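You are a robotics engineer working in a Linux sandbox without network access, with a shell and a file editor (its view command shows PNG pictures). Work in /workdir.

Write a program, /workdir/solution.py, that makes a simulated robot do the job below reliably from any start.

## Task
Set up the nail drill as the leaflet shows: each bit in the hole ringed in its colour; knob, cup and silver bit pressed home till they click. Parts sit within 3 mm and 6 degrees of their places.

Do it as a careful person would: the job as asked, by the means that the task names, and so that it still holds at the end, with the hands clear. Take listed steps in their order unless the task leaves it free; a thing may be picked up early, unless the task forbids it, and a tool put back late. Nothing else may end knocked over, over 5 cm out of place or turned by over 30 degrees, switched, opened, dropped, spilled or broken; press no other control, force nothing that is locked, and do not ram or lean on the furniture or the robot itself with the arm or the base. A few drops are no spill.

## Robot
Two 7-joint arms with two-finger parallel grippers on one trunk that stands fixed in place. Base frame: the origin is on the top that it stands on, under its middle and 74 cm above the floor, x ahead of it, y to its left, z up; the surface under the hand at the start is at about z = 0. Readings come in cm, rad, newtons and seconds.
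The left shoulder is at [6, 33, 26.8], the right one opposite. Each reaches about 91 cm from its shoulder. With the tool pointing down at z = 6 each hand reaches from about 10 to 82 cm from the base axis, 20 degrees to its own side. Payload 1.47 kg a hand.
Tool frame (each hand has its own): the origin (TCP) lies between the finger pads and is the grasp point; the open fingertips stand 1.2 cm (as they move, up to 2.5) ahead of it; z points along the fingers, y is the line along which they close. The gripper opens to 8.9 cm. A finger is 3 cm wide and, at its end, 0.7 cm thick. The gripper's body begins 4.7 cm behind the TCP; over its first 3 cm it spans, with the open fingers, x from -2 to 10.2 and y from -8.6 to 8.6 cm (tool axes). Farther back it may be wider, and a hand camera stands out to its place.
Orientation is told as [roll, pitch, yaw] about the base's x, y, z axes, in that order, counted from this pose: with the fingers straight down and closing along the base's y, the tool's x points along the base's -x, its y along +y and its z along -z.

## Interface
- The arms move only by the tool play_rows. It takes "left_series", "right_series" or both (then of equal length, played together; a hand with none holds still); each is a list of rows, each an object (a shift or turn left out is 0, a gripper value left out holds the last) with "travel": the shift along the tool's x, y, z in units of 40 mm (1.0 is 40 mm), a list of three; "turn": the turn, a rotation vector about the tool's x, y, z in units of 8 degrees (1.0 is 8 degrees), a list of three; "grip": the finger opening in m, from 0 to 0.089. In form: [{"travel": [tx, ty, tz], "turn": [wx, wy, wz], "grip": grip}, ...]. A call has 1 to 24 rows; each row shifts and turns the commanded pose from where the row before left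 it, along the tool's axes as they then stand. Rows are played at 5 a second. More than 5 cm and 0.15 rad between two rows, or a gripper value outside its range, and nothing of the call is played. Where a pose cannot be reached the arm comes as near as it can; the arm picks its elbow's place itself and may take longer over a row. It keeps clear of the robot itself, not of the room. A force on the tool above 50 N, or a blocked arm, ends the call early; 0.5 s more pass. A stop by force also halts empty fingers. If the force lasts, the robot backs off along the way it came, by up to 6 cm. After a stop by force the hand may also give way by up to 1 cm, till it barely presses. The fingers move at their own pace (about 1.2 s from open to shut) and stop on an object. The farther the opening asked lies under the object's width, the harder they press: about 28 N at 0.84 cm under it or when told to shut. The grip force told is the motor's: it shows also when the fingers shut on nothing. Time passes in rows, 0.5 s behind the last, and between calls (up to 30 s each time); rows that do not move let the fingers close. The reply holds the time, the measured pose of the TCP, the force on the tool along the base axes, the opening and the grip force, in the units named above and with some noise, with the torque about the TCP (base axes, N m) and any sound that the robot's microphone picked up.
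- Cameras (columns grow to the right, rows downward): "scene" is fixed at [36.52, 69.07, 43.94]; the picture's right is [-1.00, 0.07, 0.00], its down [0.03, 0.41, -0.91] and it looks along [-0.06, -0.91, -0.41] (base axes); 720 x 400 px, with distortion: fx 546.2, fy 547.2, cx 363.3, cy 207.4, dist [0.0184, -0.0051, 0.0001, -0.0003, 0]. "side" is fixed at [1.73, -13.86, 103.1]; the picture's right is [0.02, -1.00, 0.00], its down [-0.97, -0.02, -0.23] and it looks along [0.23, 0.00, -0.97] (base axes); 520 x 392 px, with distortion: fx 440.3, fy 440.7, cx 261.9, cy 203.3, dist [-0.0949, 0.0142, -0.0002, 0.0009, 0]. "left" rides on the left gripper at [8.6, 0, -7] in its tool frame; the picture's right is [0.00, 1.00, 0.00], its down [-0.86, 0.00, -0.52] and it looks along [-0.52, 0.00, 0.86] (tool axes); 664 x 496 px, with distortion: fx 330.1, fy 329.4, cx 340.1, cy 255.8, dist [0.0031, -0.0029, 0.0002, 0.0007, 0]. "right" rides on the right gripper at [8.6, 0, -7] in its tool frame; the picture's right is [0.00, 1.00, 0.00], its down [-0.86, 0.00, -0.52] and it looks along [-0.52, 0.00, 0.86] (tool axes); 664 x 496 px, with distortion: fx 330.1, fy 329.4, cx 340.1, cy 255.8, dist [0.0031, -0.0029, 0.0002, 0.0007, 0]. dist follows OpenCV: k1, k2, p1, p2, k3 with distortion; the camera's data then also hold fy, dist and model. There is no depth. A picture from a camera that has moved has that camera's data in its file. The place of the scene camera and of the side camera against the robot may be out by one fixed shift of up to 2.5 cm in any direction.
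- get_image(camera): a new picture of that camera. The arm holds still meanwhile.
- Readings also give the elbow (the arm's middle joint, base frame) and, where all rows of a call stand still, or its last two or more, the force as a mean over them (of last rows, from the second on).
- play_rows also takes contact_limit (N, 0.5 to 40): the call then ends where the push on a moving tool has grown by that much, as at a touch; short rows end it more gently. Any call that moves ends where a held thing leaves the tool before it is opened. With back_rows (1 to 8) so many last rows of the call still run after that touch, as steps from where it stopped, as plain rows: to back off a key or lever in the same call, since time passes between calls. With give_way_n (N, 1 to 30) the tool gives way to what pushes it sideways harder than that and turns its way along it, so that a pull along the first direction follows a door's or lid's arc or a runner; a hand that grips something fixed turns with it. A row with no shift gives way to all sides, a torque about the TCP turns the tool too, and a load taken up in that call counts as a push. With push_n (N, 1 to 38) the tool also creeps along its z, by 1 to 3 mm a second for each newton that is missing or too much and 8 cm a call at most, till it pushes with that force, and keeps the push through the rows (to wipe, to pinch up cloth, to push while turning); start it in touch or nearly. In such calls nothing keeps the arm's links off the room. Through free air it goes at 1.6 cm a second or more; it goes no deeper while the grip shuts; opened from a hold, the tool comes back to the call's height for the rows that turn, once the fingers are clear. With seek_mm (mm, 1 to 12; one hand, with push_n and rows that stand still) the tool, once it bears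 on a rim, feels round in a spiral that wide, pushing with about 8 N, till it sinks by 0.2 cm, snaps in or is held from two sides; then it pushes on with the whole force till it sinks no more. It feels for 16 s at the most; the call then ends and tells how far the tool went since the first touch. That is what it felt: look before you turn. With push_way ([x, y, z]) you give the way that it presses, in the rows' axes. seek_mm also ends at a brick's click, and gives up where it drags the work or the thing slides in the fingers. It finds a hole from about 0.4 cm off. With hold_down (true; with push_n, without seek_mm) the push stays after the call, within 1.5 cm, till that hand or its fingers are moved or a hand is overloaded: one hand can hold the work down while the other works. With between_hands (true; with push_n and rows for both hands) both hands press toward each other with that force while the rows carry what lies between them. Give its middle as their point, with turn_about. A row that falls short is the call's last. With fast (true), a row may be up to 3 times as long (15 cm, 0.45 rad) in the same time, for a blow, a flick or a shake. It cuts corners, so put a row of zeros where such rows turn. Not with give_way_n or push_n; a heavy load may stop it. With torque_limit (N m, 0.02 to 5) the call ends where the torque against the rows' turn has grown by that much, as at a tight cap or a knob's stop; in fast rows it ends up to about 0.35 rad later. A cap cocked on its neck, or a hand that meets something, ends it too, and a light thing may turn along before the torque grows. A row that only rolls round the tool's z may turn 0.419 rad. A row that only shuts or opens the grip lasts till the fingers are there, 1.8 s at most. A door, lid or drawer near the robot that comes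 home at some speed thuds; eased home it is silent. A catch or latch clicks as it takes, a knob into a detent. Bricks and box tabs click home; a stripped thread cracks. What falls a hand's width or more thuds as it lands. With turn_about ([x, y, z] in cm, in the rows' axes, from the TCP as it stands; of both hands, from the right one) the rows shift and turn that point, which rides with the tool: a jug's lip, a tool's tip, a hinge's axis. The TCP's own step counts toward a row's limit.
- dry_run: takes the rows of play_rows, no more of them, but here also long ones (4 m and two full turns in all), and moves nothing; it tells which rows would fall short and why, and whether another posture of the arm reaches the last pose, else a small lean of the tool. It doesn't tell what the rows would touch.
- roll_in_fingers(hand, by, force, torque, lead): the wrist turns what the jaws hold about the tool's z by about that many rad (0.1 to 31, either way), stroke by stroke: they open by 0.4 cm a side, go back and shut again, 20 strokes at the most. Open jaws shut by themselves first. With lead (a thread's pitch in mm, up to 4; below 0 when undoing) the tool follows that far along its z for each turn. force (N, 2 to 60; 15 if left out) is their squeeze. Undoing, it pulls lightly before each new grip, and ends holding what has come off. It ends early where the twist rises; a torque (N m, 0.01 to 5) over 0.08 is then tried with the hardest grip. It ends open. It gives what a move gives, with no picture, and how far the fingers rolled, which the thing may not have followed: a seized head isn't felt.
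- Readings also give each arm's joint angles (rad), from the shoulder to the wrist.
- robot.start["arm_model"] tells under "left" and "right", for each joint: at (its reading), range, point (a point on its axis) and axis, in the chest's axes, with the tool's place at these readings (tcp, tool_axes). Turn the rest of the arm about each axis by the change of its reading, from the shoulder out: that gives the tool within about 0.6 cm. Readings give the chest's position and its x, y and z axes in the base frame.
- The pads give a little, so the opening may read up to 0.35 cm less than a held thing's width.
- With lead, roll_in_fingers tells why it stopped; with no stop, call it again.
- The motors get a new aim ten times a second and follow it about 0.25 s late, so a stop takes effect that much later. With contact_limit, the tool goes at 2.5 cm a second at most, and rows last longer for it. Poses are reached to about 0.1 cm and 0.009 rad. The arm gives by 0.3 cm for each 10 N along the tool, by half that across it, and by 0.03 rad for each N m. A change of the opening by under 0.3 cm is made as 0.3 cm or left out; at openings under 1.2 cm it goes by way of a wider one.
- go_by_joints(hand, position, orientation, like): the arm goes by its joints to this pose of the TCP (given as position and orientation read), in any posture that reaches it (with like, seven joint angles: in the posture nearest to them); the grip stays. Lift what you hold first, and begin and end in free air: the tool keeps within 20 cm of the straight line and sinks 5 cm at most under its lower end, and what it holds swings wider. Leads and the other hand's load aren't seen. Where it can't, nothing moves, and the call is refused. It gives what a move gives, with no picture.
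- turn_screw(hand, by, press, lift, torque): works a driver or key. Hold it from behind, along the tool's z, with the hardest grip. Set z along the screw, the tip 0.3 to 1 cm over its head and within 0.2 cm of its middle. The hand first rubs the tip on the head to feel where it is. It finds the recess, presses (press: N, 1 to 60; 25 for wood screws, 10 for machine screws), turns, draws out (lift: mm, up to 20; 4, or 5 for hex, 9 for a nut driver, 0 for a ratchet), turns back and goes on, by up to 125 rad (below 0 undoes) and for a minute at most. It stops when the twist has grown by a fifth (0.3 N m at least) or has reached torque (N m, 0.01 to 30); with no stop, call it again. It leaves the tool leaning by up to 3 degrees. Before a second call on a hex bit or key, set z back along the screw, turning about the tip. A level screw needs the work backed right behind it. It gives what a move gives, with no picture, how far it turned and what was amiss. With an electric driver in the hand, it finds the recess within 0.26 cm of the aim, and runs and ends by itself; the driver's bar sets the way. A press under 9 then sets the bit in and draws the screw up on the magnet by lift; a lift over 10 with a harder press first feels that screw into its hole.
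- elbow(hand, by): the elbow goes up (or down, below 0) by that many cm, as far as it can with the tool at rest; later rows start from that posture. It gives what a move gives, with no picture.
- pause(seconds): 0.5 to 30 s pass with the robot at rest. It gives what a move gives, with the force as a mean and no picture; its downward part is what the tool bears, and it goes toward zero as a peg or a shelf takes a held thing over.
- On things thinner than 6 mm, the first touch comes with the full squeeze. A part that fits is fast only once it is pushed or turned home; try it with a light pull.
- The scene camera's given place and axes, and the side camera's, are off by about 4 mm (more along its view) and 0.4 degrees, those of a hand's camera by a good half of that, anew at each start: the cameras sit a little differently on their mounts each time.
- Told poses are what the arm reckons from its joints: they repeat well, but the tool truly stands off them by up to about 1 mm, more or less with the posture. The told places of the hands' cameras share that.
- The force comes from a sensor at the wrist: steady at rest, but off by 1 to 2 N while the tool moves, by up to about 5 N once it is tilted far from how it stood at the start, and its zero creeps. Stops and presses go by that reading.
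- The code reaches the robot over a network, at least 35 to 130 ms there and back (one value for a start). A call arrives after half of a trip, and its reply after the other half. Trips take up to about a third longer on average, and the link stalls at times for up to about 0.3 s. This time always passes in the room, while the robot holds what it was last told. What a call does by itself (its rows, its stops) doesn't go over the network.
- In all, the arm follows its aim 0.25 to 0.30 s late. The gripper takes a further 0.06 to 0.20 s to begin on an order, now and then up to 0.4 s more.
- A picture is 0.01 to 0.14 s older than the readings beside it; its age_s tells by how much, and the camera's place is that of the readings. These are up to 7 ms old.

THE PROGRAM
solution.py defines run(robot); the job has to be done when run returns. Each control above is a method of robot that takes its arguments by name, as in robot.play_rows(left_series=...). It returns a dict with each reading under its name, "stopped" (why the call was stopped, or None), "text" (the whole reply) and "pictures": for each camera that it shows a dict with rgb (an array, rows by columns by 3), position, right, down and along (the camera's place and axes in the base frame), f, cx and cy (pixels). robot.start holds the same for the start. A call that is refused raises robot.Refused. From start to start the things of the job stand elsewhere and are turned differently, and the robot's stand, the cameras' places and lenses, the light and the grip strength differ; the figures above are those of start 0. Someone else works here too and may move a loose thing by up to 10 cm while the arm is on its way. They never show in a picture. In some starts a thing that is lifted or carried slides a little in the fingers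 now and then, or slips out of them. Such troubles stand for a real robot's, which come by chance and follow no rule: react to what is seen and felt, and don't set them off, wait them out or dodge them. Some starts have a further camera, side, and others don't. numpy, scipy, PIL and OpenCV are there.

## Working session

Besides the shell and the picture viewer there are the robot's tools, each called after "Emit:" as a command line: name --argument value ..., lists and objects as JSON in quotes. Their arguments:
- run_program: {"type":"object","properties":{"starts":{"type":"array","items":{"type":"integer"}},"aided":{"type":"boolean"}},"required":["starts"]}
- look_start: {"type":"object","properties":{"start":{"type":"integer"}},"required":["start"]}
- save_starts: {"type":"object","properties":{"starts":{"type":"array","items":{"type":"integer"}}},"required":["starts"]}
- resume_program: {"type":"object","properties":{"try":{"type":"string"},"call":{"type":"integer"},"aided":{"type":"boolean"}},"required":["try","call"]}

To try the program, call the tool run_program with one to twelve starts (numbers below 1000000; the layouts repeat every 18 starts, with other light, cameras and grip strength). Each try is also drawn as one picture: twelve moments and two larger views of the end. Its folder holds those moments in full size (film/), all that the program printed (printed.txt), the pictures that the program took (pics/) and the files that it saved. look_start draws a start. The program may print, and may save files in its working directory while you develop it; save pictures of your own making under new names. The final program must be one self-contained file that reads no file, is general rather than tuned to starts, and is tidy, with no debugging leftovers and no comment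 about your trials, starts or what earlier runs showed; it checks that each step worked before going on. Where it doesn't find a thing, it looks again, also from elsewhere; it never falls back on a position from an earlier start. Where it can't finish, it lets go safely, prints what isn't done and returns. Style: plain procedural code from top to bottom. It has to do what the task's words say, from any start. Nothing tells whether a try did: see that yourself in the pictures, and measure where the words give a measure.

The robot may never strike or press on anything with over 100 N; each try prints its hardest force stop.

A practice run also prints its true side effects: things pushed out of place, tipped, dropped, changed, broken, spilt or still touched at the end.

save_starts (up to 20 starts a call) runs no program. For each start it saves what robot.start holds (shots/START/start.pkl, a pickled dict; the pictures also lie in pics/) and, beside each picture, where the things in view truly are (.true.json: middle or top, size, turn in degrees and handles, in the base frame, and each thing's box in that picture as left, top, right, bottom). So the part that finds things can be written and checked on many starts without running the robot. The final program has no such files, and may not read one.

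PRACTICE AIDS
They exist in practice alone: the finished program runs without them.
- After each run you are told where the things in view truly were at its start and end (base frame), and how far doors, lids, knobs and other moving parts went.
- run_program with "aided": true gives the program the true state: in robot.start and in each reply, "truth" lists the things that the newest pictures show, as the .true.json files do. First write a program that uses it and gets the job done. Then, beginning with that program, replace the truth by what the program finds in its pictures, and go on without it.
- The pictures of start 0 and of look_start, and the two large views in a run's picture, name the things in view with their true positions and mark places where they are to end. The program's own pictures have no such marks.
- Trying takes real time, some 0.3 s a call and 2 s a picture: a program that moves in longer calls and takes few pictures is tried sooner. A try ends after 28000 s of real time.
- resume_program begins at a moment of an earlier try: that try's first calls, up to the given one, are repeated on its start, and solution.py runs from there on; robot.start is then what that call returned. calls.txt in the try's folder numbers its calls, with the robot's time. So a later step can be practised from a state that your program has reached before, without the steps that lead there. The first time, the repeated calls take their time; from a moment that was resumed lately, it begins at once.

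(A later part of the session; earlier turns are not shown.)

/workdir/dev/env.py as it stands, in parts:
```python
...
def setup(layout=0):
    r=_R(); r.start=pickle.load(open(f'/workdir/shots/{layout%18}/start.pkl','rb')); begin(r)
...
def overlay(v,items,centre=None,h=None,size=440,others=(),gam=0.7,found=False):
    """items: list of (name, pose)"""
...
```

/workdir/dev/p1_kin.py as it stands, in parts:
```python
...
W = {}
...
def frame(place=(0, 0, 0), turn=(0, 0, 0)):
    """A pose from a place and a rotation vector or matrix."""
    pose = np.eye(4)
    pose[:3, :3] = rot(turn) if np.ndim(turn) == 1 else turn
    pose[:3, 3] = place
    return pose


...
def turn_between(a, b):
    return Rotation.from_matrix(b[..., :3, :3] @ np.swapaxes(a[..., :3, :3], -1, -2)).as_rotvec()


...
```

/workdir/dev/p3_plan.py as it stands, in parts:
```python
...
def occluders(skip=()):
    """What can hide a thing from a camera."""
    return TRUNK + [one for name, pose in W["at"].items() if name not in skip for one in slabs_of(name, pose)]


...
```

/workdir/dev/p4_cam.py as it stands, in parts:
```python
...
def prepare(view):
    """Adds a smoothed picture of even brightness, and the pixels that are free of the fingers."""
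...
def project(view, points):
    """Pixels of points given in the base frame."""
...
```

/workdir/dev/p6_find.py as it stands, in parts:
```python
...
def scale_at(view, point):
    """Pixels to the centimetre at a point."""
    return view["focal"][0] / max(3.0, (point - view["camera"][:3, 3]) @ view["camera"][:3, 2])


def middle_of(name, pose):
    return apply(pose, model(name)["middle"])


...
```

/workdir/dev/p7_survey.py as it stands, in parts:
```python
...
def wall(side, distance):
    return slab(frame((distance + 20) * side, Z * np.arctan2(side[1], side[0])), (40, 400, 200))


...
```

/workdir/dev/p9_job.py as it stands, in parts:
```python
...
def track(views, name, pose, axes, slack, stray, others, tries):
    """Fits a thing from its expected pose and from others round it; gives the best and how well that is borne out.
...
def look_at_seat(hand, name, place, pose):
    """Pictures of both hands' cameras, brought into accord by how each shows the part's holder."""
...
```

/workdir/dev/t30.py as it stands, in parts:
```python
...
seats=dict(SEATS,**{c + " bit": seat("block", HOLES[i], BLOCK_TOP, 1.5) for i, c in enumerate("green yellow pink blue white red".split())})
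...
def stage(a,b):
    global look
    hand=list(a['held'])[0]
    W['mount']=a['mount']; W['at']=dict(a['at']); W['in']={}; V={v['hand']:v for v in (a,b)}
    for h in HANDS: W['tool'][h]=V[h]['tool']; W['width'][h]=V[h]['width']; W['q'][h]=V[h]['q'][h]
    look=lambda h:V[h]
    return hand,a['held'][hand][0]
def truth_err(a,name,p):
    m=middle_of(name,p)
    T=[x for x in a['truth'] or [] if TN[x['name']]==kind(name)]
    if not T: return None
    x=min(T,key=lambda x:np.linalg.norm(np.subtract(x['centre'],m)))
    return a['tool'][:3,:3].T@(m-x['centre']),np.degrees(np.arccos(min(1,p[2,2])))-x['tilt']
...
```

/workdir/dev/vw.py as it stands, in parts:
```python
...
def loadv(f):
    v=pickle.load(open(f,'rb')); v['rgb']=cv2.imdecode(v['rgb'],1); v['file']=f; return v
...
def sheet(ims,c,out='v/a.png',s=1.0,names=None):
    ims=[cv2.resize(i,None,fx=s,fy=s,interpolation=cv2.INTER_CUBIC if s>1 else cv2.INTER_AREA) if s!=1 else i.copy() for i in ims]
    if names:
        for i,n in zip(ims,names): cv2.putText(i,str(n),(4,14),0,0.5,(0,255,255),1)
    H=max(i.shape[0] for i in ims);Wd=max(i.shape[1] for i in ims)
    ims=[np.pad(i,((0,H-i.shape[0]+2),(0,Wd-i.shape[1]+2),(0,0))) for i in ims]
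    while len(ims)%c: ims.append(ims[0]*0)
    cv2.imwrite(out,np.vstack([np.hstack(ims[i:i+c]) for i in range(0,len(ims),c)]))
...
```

View /workdir/v/a.png

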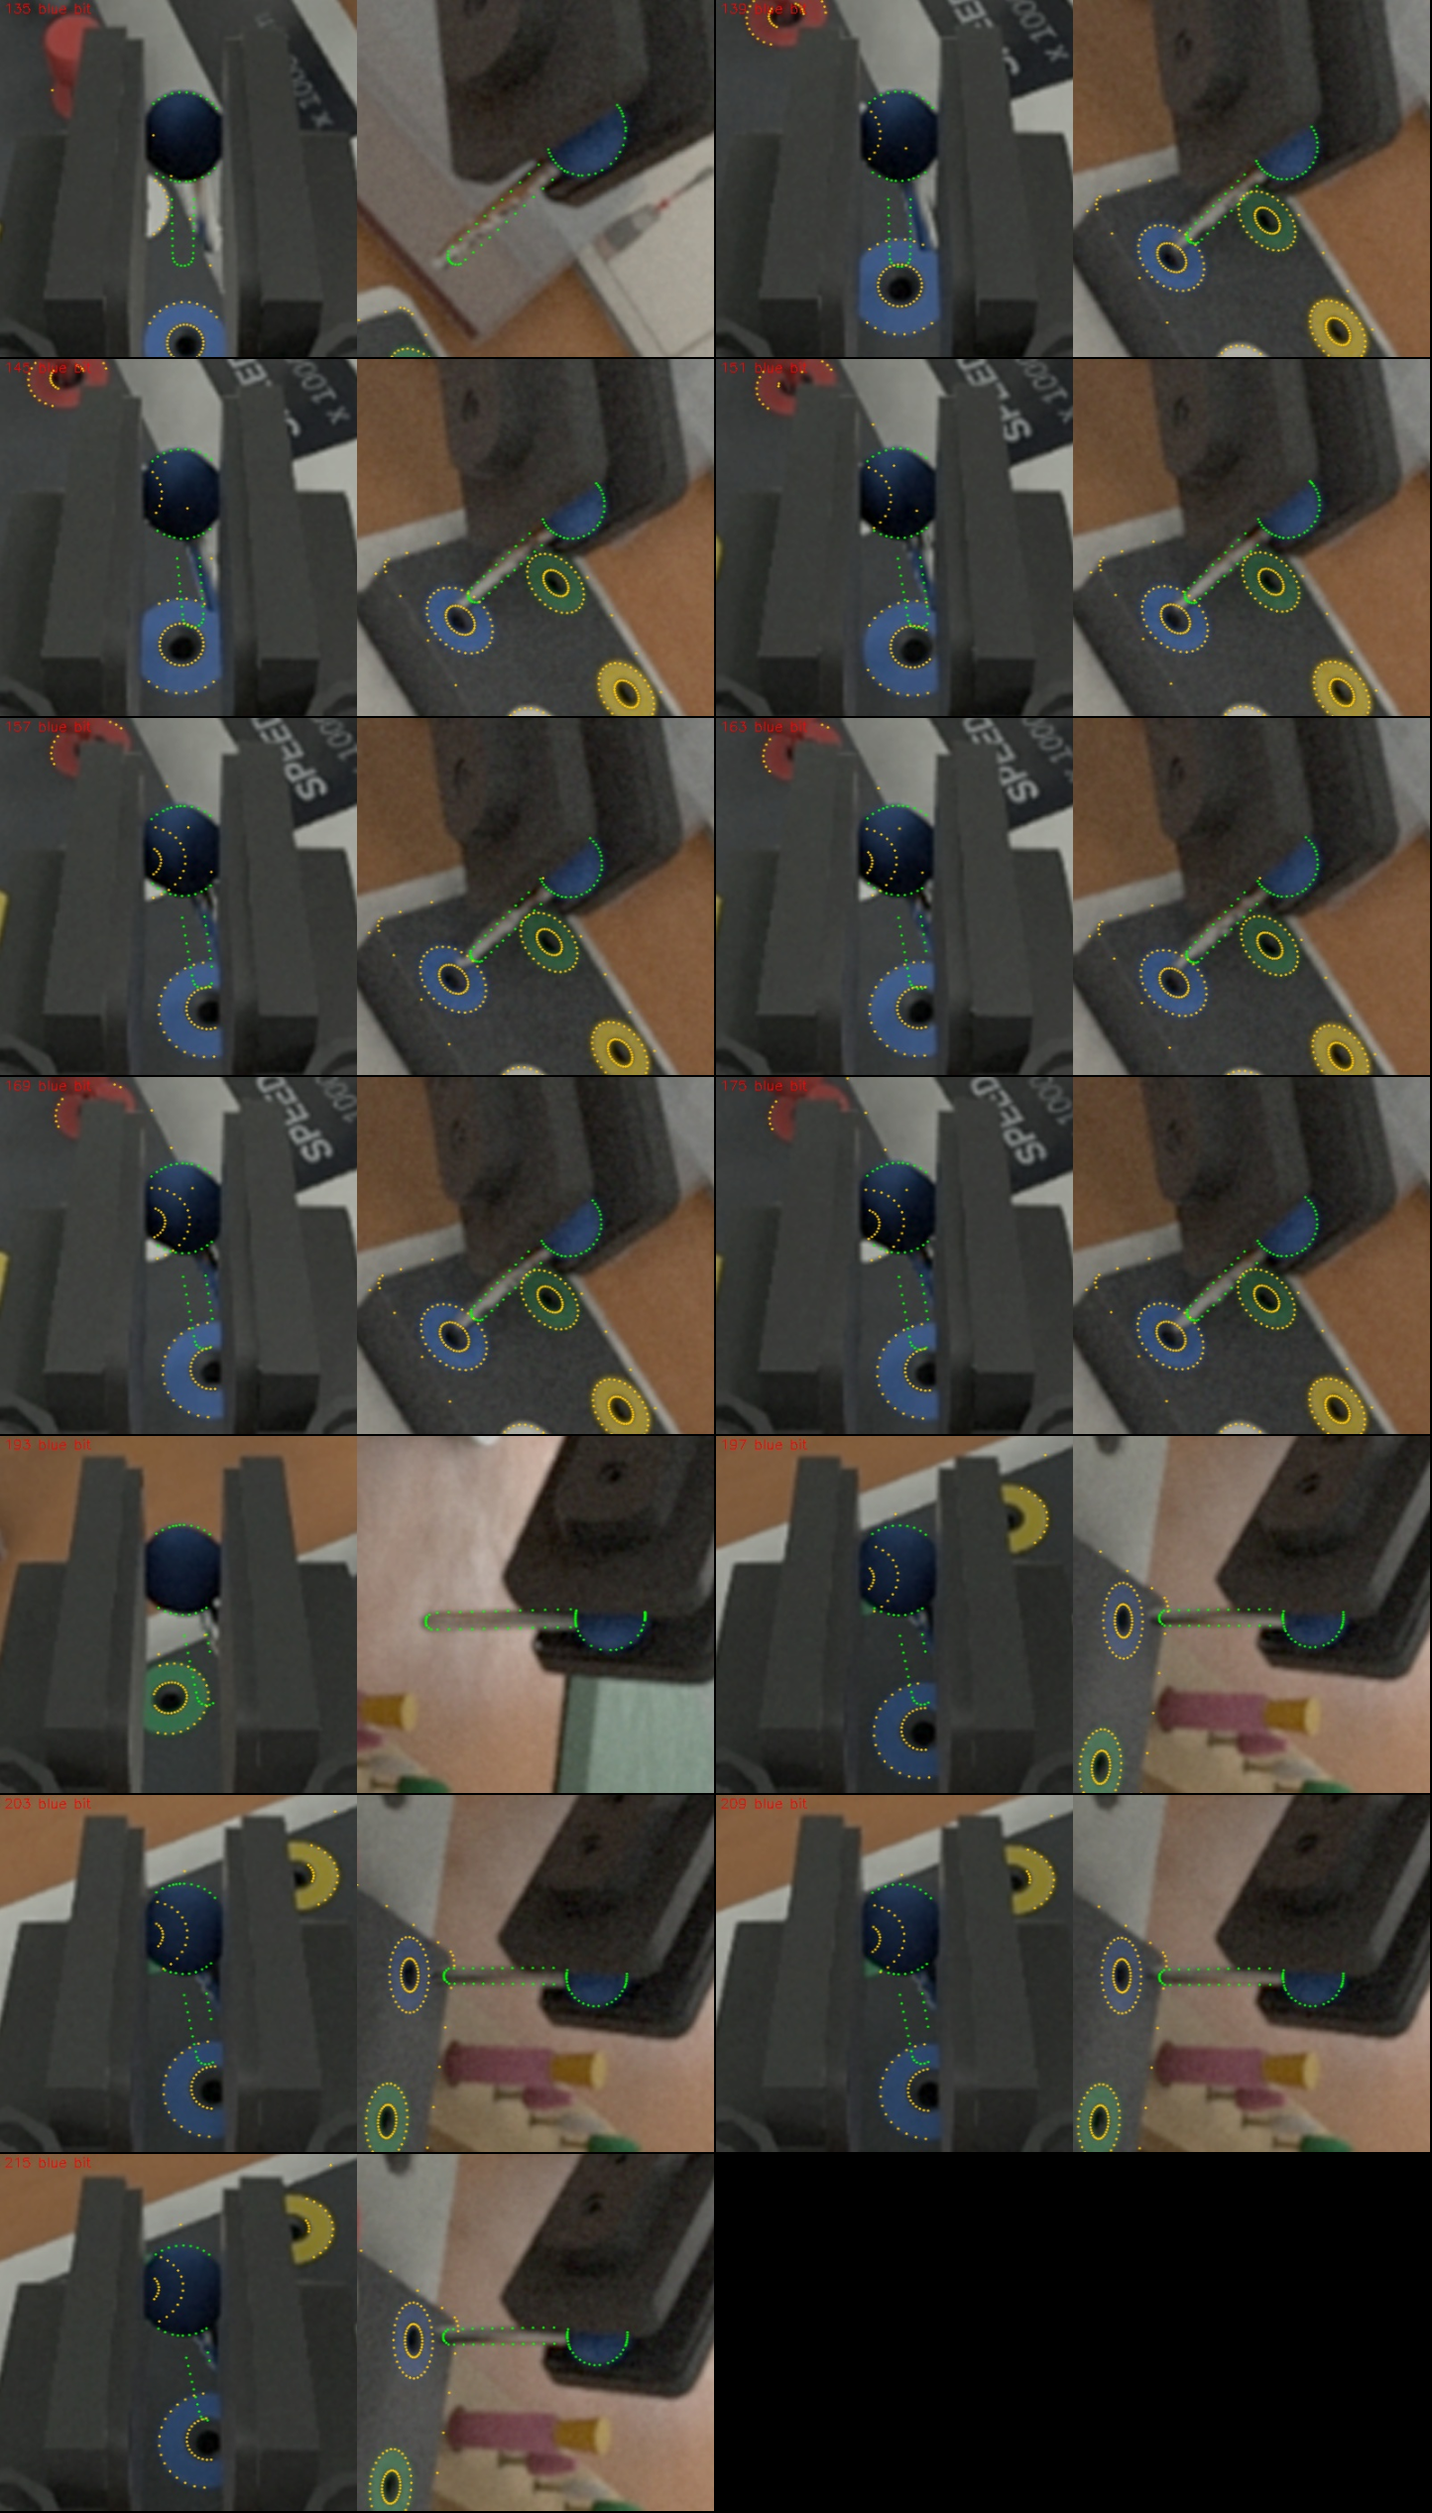

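```bash
cd /workdir && cat dev/t30.py dev/vw.py | head -70
```

```text
# dataset of held-part picture pairs: aligned views and truth
exec(open('/workdir/dev/env.py').read())
seats=dict(SEATS,**{c + " bit": seat("block", HOLES[i], BLOCK_TOP, 1.5) for i, c in enumerate("green yellow pink blue white red".split())})
def pairs(r):
    d='/workdir/runs/'+r
    ids=[int(f[-8:-4]) for f in sorted(glob.glob(d+'/v*.pkl'))]
    for i in ids:
        if i+1 not in ids: continue
        a,b=loadv(f'{d}/v{i:04d}.pkl'),loadv(f'{d}/v{i+1:04d}.pkl')
        if a['held'] and a['hand']!=b['hand']: yield i,prepare(a),prepare(b)
def stage(a,b):
    global look
    hand=list(a['held'])[0]
    W['mount']=a['mount']; W['at']=dict(a['at']); W['in']={}; V={v['hand']:v for v in (a,b)}
    for h in HANDS: W['tool'][h]=V[h]['tool']; W['width'][h]=V[h]['width']; W['q'][h]=V[h]['q'][h]
    look=lambda h:V[h]
    return hand,a['held'][hand][0]
def truth_err(a,name,p):
    m=middle_of(name,p)
    T=[x for x in a['truth'] or [] if TN[x['name']]==kind(name)]
    if not T: return None
    x=min(T,key=lambda x:np.linalg.norm(np.subtract(x['centre'],m)))
    return a['tool'][:3,:3].T@(m-x['centre']),np.degrees(np.arccos(min(1,p[2,2])))-x['tilt']
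def keep(*a): pass
if __name__=='__main__':
  for r in sys.argv[1:]:
    last=None;cnt=0
    for i,a,b in pairs(r):
        hand,name=stage(a,b)
        if name!=last: grip=a['held'][hand][1]; cnt=0; print(); print(r[-1],i,name[:8],end=' ')
        last=name; cnt+=1
        if cnt>3: continue
        pose=W['tool'][hand]@grip; angular=name in('block','hood')
        try: views=look_at_seat(hand,name,seats[name],pose)
        except Trouble as e: print('T',end=' '); continue
        axes, slack = pose @ frame(Z * GRIPS[kind(name)][0]), (0.1, 0.06, 0.1, 0.02, 0.035, 0.015 * angular)
        p,s=track(views,name,pose,axes,slack,(0.2,0.1,0.2,0.04,0.07,0.03*angular),occluders(),5)
        p2,s2=track(views,name,pose,axes,slack,(0.7, 0.15, 0.8, 0.15, 0.45, 0.03 * angular),occluders(),25)
        e=truth_err(a,name,p); e2=truth_err(a,name,p2)
        print(f"| {s:.2f}",*([f"{np.linalg.norm(e[0]):.2f} {e[1]:.0f}"] if e else []),*([f"W{s2:.2f} {np.linalg.norm(e2[0]):.2f} {e2[1]:.0f}"] if e and np.abs(p-p2).max()>0.15 else []),end=' ')
        grip=inv(W['tool'][hand])@p
import pickle,glob,sys,cv2,numpy as np
def loadv(f):
    v=pickle.load(open(f,'rb')); v['rgb']=cv2.imdecode(v['rgb'],1); v['file']=f; return v
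def views(d): return [loadv(f) for f in sorted(glob.glob(d+'/v*.pkl'))]
def show(v,gam=0.8): return np.clip(255*(v['rgb'][:,:,::-1]/255.)**gam,0,255).astype(np.uint8).copy()
def sheet(ims,c,out='v/a.png',s=1.0,names=None):
    ims=[cv2.resize(i,None,fx=s,fy=s,interpolation=cv2.INTER_CUBIC if s>1 else cv2.INTER_AREA) if s!=1 else i.copy() for i in ims]
    if names:
        for i,n in zip(ims,names): cv2.putText(i,str(n),(4,14),0,0.5,(0,255,255),1)
    H=max(i.shape[0] for i in ims);Wd=max(i.shape[1] for i in ims)
    ims=[np.pad(i,((0,H-i.shape[0]+2),(0,Wd-i.shape[1]+2),(0,0))) for i in ims]
    while len(ims)%c: ims.append(ims[0]*0)
    cv2.imwrite(out,np.vstack([np.hstack(ims[i:i+c]) for i in range(0,len(ims),c)]))
if __name__=='__main__':
    d=sys.argv[1];c=int(sys.argv[2]);s=float(sys.argv[3]);ids=[int(x) for x in sys.argv[4:]]
    V=[loadv(f'{d}/v{i:04d}.pkl') for i in ids] if ids else views(d)
    sheet([show(v) for v in V],c,s=s,names=[v['id'] for v in V])
```

```bash
cd /workdir && cat > dev/t47.py <<'EOF'
__name__='x'
exec(open('/workdir/dev/t30.py').read())
# blue bit: first held pair of every run, with old and new freedom
ims=[]
for d in sorted(glob.glob('/workdir/runs/019*')+glob.glob('/workdir/runs/020*')):
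    r=os.path.basename(d); setup(int(d.split('start')[1])); cnt=0
    ids=[int(f[-8:-4]) for f in sorted(glob.glob(d+'/k*.jpg'))]
    for i in ids:
        a,b=loadv(f'{d}/v{i-1:04d}.pkl'),loadv(f'{d}/v{i:04d}.pkl')
        if not a['held'] or list(a['held'].values())[0][0]!='blue bit': continue
        cnt+=1
        if cnt>2: break
        a,b=prepare(a),prepare(b); hand,name=stage(a,b); W['walls']=[wall(X,200)]
        if cnt==1: grip=a['held'][hand][1]
        pose=W['tool'][hand]@grip; views=look_at_seat(hand,name,seats[name],pose)
        axes=pose@frame(Z*3.15)
        p,s=track(views,name,pose,axes,(0.1,0.06,0.1,0.02,0.035,0),(0.3,0.15,0.4,0.06,0.1,0),occluders(),12)
        p2,s2=track(views,name,pose,axes,(0.1,0.06,0.1,0.12,0.12,0),(0.1,0.05,0.1,0.2,0.15,0),occluders(),30)
        t=lambda p:np.degrees(turn_between(pose,p)@axes[:3,:3])[:2].round(0)
        print(r[-7:],i,'old %.2f'%s,t(p),'new %.2f'%s2,t(p2),'truth',truth_err(a,name,p2)[1].round(0) if truth_err(a,name,p2) else '')
        if np.linalg.norm((p-p2)[:3,3])>0.1:
            for v in views:
                c=project(v,middle_of(name,p2)); h=scale_at(v,p2[:3,3])*2.4
                ims+= [overlay(v,[(name,q)],centre=c,h=h,size=300,gam=0.55) for q in (p,p2)]
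sheet(ims,4)
EOF
OMP_NUM_THREADS=1 python dev/t47.py
```

```text
_start3 120 old 0.62 [-0. -0.] new 0.62 [-0. -1.] truth -0.0
_start3 124 old 0.62 [-1.  1.] new 0.62 [-1.  1.] truth 1.0
_start4 100 old 0.69 [0. 0.] new 0.67 [1. 0.] truth 1.0
_start4 104 old 0.71 [-0.  0.] new 0.68 [-0.  1.] truth 1.0
_start6 161 old 0.72 [0. 1.] new 0.72 [1. 1.] truth 1.0
_start6 165 old 0.67 [-0.  1.] new 0.67 [-0.  1.] truth -0.0
start10 135 old 0.49 [-0.  0.] new 0.62 [-6.  2.] truth -0.0
start10 139 old 0.51 [-0.  0.] new 0.59 [-0.  6.] truth -5.0
start11 124 old 0.69 [-0. -0.] new 0.69 [-0. -0.] truth -0.0
start11 128 old 0.70 [-0. -0.] new 0.70 [-2.  0.] truth 0.0
start12 120 old 0.58 [0. 0.] new 0.58 [1. 1.] truth 0.0
start12 124 old 0.61 [ 0. -1.] new 0.57 [0. 0.] truth -1.0
start13 140 old 0.67 [0. 0.] new 0.69 [0. 0.] truth -1.0
start13 144 old 0.71 [-0. -0.] new 0.70 [-1. -1.] truth 1.0
start17 108 old 0.66 [-1.  0.] new 0.68 [-2. -0.] truth -0.0
start17 112 old 0.66 [-1. -0.] new 0.67 [-2. -0.] truth 0.0
_start5 135 old 0.64 [0. 1.] new 0.64 [0. 1.] truth -1.0
_start5 139 old 0.66 [-0.  1.] new 0.68 [-2.  1.] truth 0.0
_start7 112 old 0.67 [ 0. -0.] new 0.67 [ 0. -0.] truth -1.0
_start7 116 old 0.70 [-0.  1.] new 0.71 [-1.  1.] truth 1.0
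_start8 134 old 0.52 [ 0. -2.] new 0.51 [ 1. -4.] truth 3.0
_start8 138 old 0.54 [0. 0.] new 0.60 [ 0. -4.] truth 4.0
_start9 115 old 0.55 [0. 0.] new 0.59 [1. 1.] truth -1.0
_start9 119 old 0.61 [0. 1.] new 0.64 [2. 2.] truth -1.0
```

View /workdir/v/a.png

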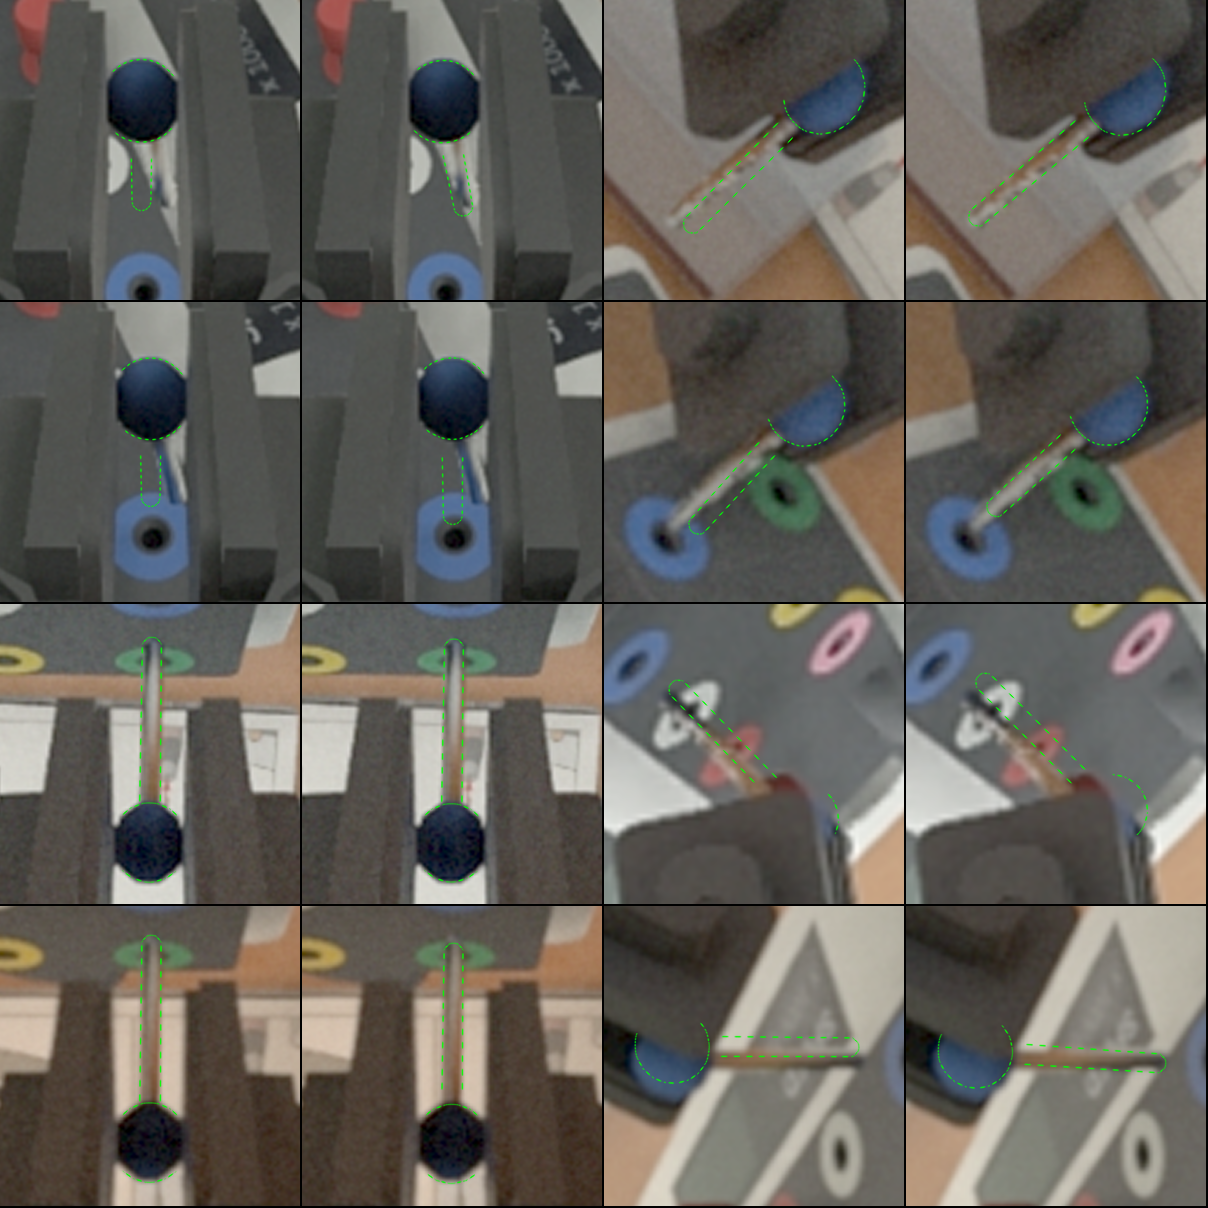

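```bash
cd /workdir && ls dev runs | head -150 && wc -l dev/p*.py dev/log.py
```

```text
dev:
ba.py
base.py
build.sh
cache_24.pkl
cache_25.pkl
cache_26.pkl
cache_27.pkl
cache_28.pkl
cache_29.pkl
cache_31.pkl
e1.py
e2.py
e3.py
e4.py
e5.py
e6.py
ed.py
env.py
fake.py
ks.py
layouts0.pkl
lg.sh
log.py
mont.py
p1_kin.py
p2_models.py
p3_plan.py
p4_cam.py
p5_fit.py
p6_find.py
p7_survey.py
p8_work.py
p9_job.py
prof.py
rect.py
refusals.pkl
res.sh
rv.py
seg.sh
t1.py
t10.py
t11.py
t12.py
t13.py
t14.py
t15.py
t16.py
t17.py
t18.py
t19.py
t2.py
t20.py
t21.py
t22.py
t23.py
t24.py
t25.py
t26.py
t27.py
t28.py
t29.py
t3.py
t30.py
t31.py
t32.py
t33.py
t34.py
t35.py
t36.py
t37.py
t38.py
t39.py
t4.py
t40.py
t41.py
t42.py
t43.py
t44.py
t45.py
t46.py
t47.py
t5.py
t6.py
t7.py
t8.py
t9.py
t_ik.py
vw.py
x1.py
x2.py
x3.py

runs:
002_start12
003_start0
004_start0
005_start0
006_start10
006_start13
006_start17
006_start7
007_start0
007_start12
008_start19
008_start20
008_start21
008_start22
008_start23
008_start24
008_start25
008_start26
008_start27
008_start28
008_start29
008_start31
009_start0
009_start25
009_start29
010_start0
011_start0
012_start0
013_start0
014_start0
015_start0
016_start0
017_start0
018_start0
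019_start1
019_start2
019_start3
019_start4
019_start5
019_start6
020_start10
020_start11
020_start12
020_start13
020_start14
020_start15
020_start16
020_start17
020_start5
020_start7
020_start8
020_start9
021_start0
021_start18
021_start36
022_start0
   192 dev/p1_kin.py
   175 dev/p2_models.py
   305 dev/p3_plan.py
   106 dev/p4_cam.py
   117 dev/p5_fit.py
   326 dev/p6_find.py
   218 dev/p7_survey.py
   163 dev/p8_work.py
   502 dev/p9_job.py
    63 dev/prof.py
   110 dev/log.py
  2277 total
```

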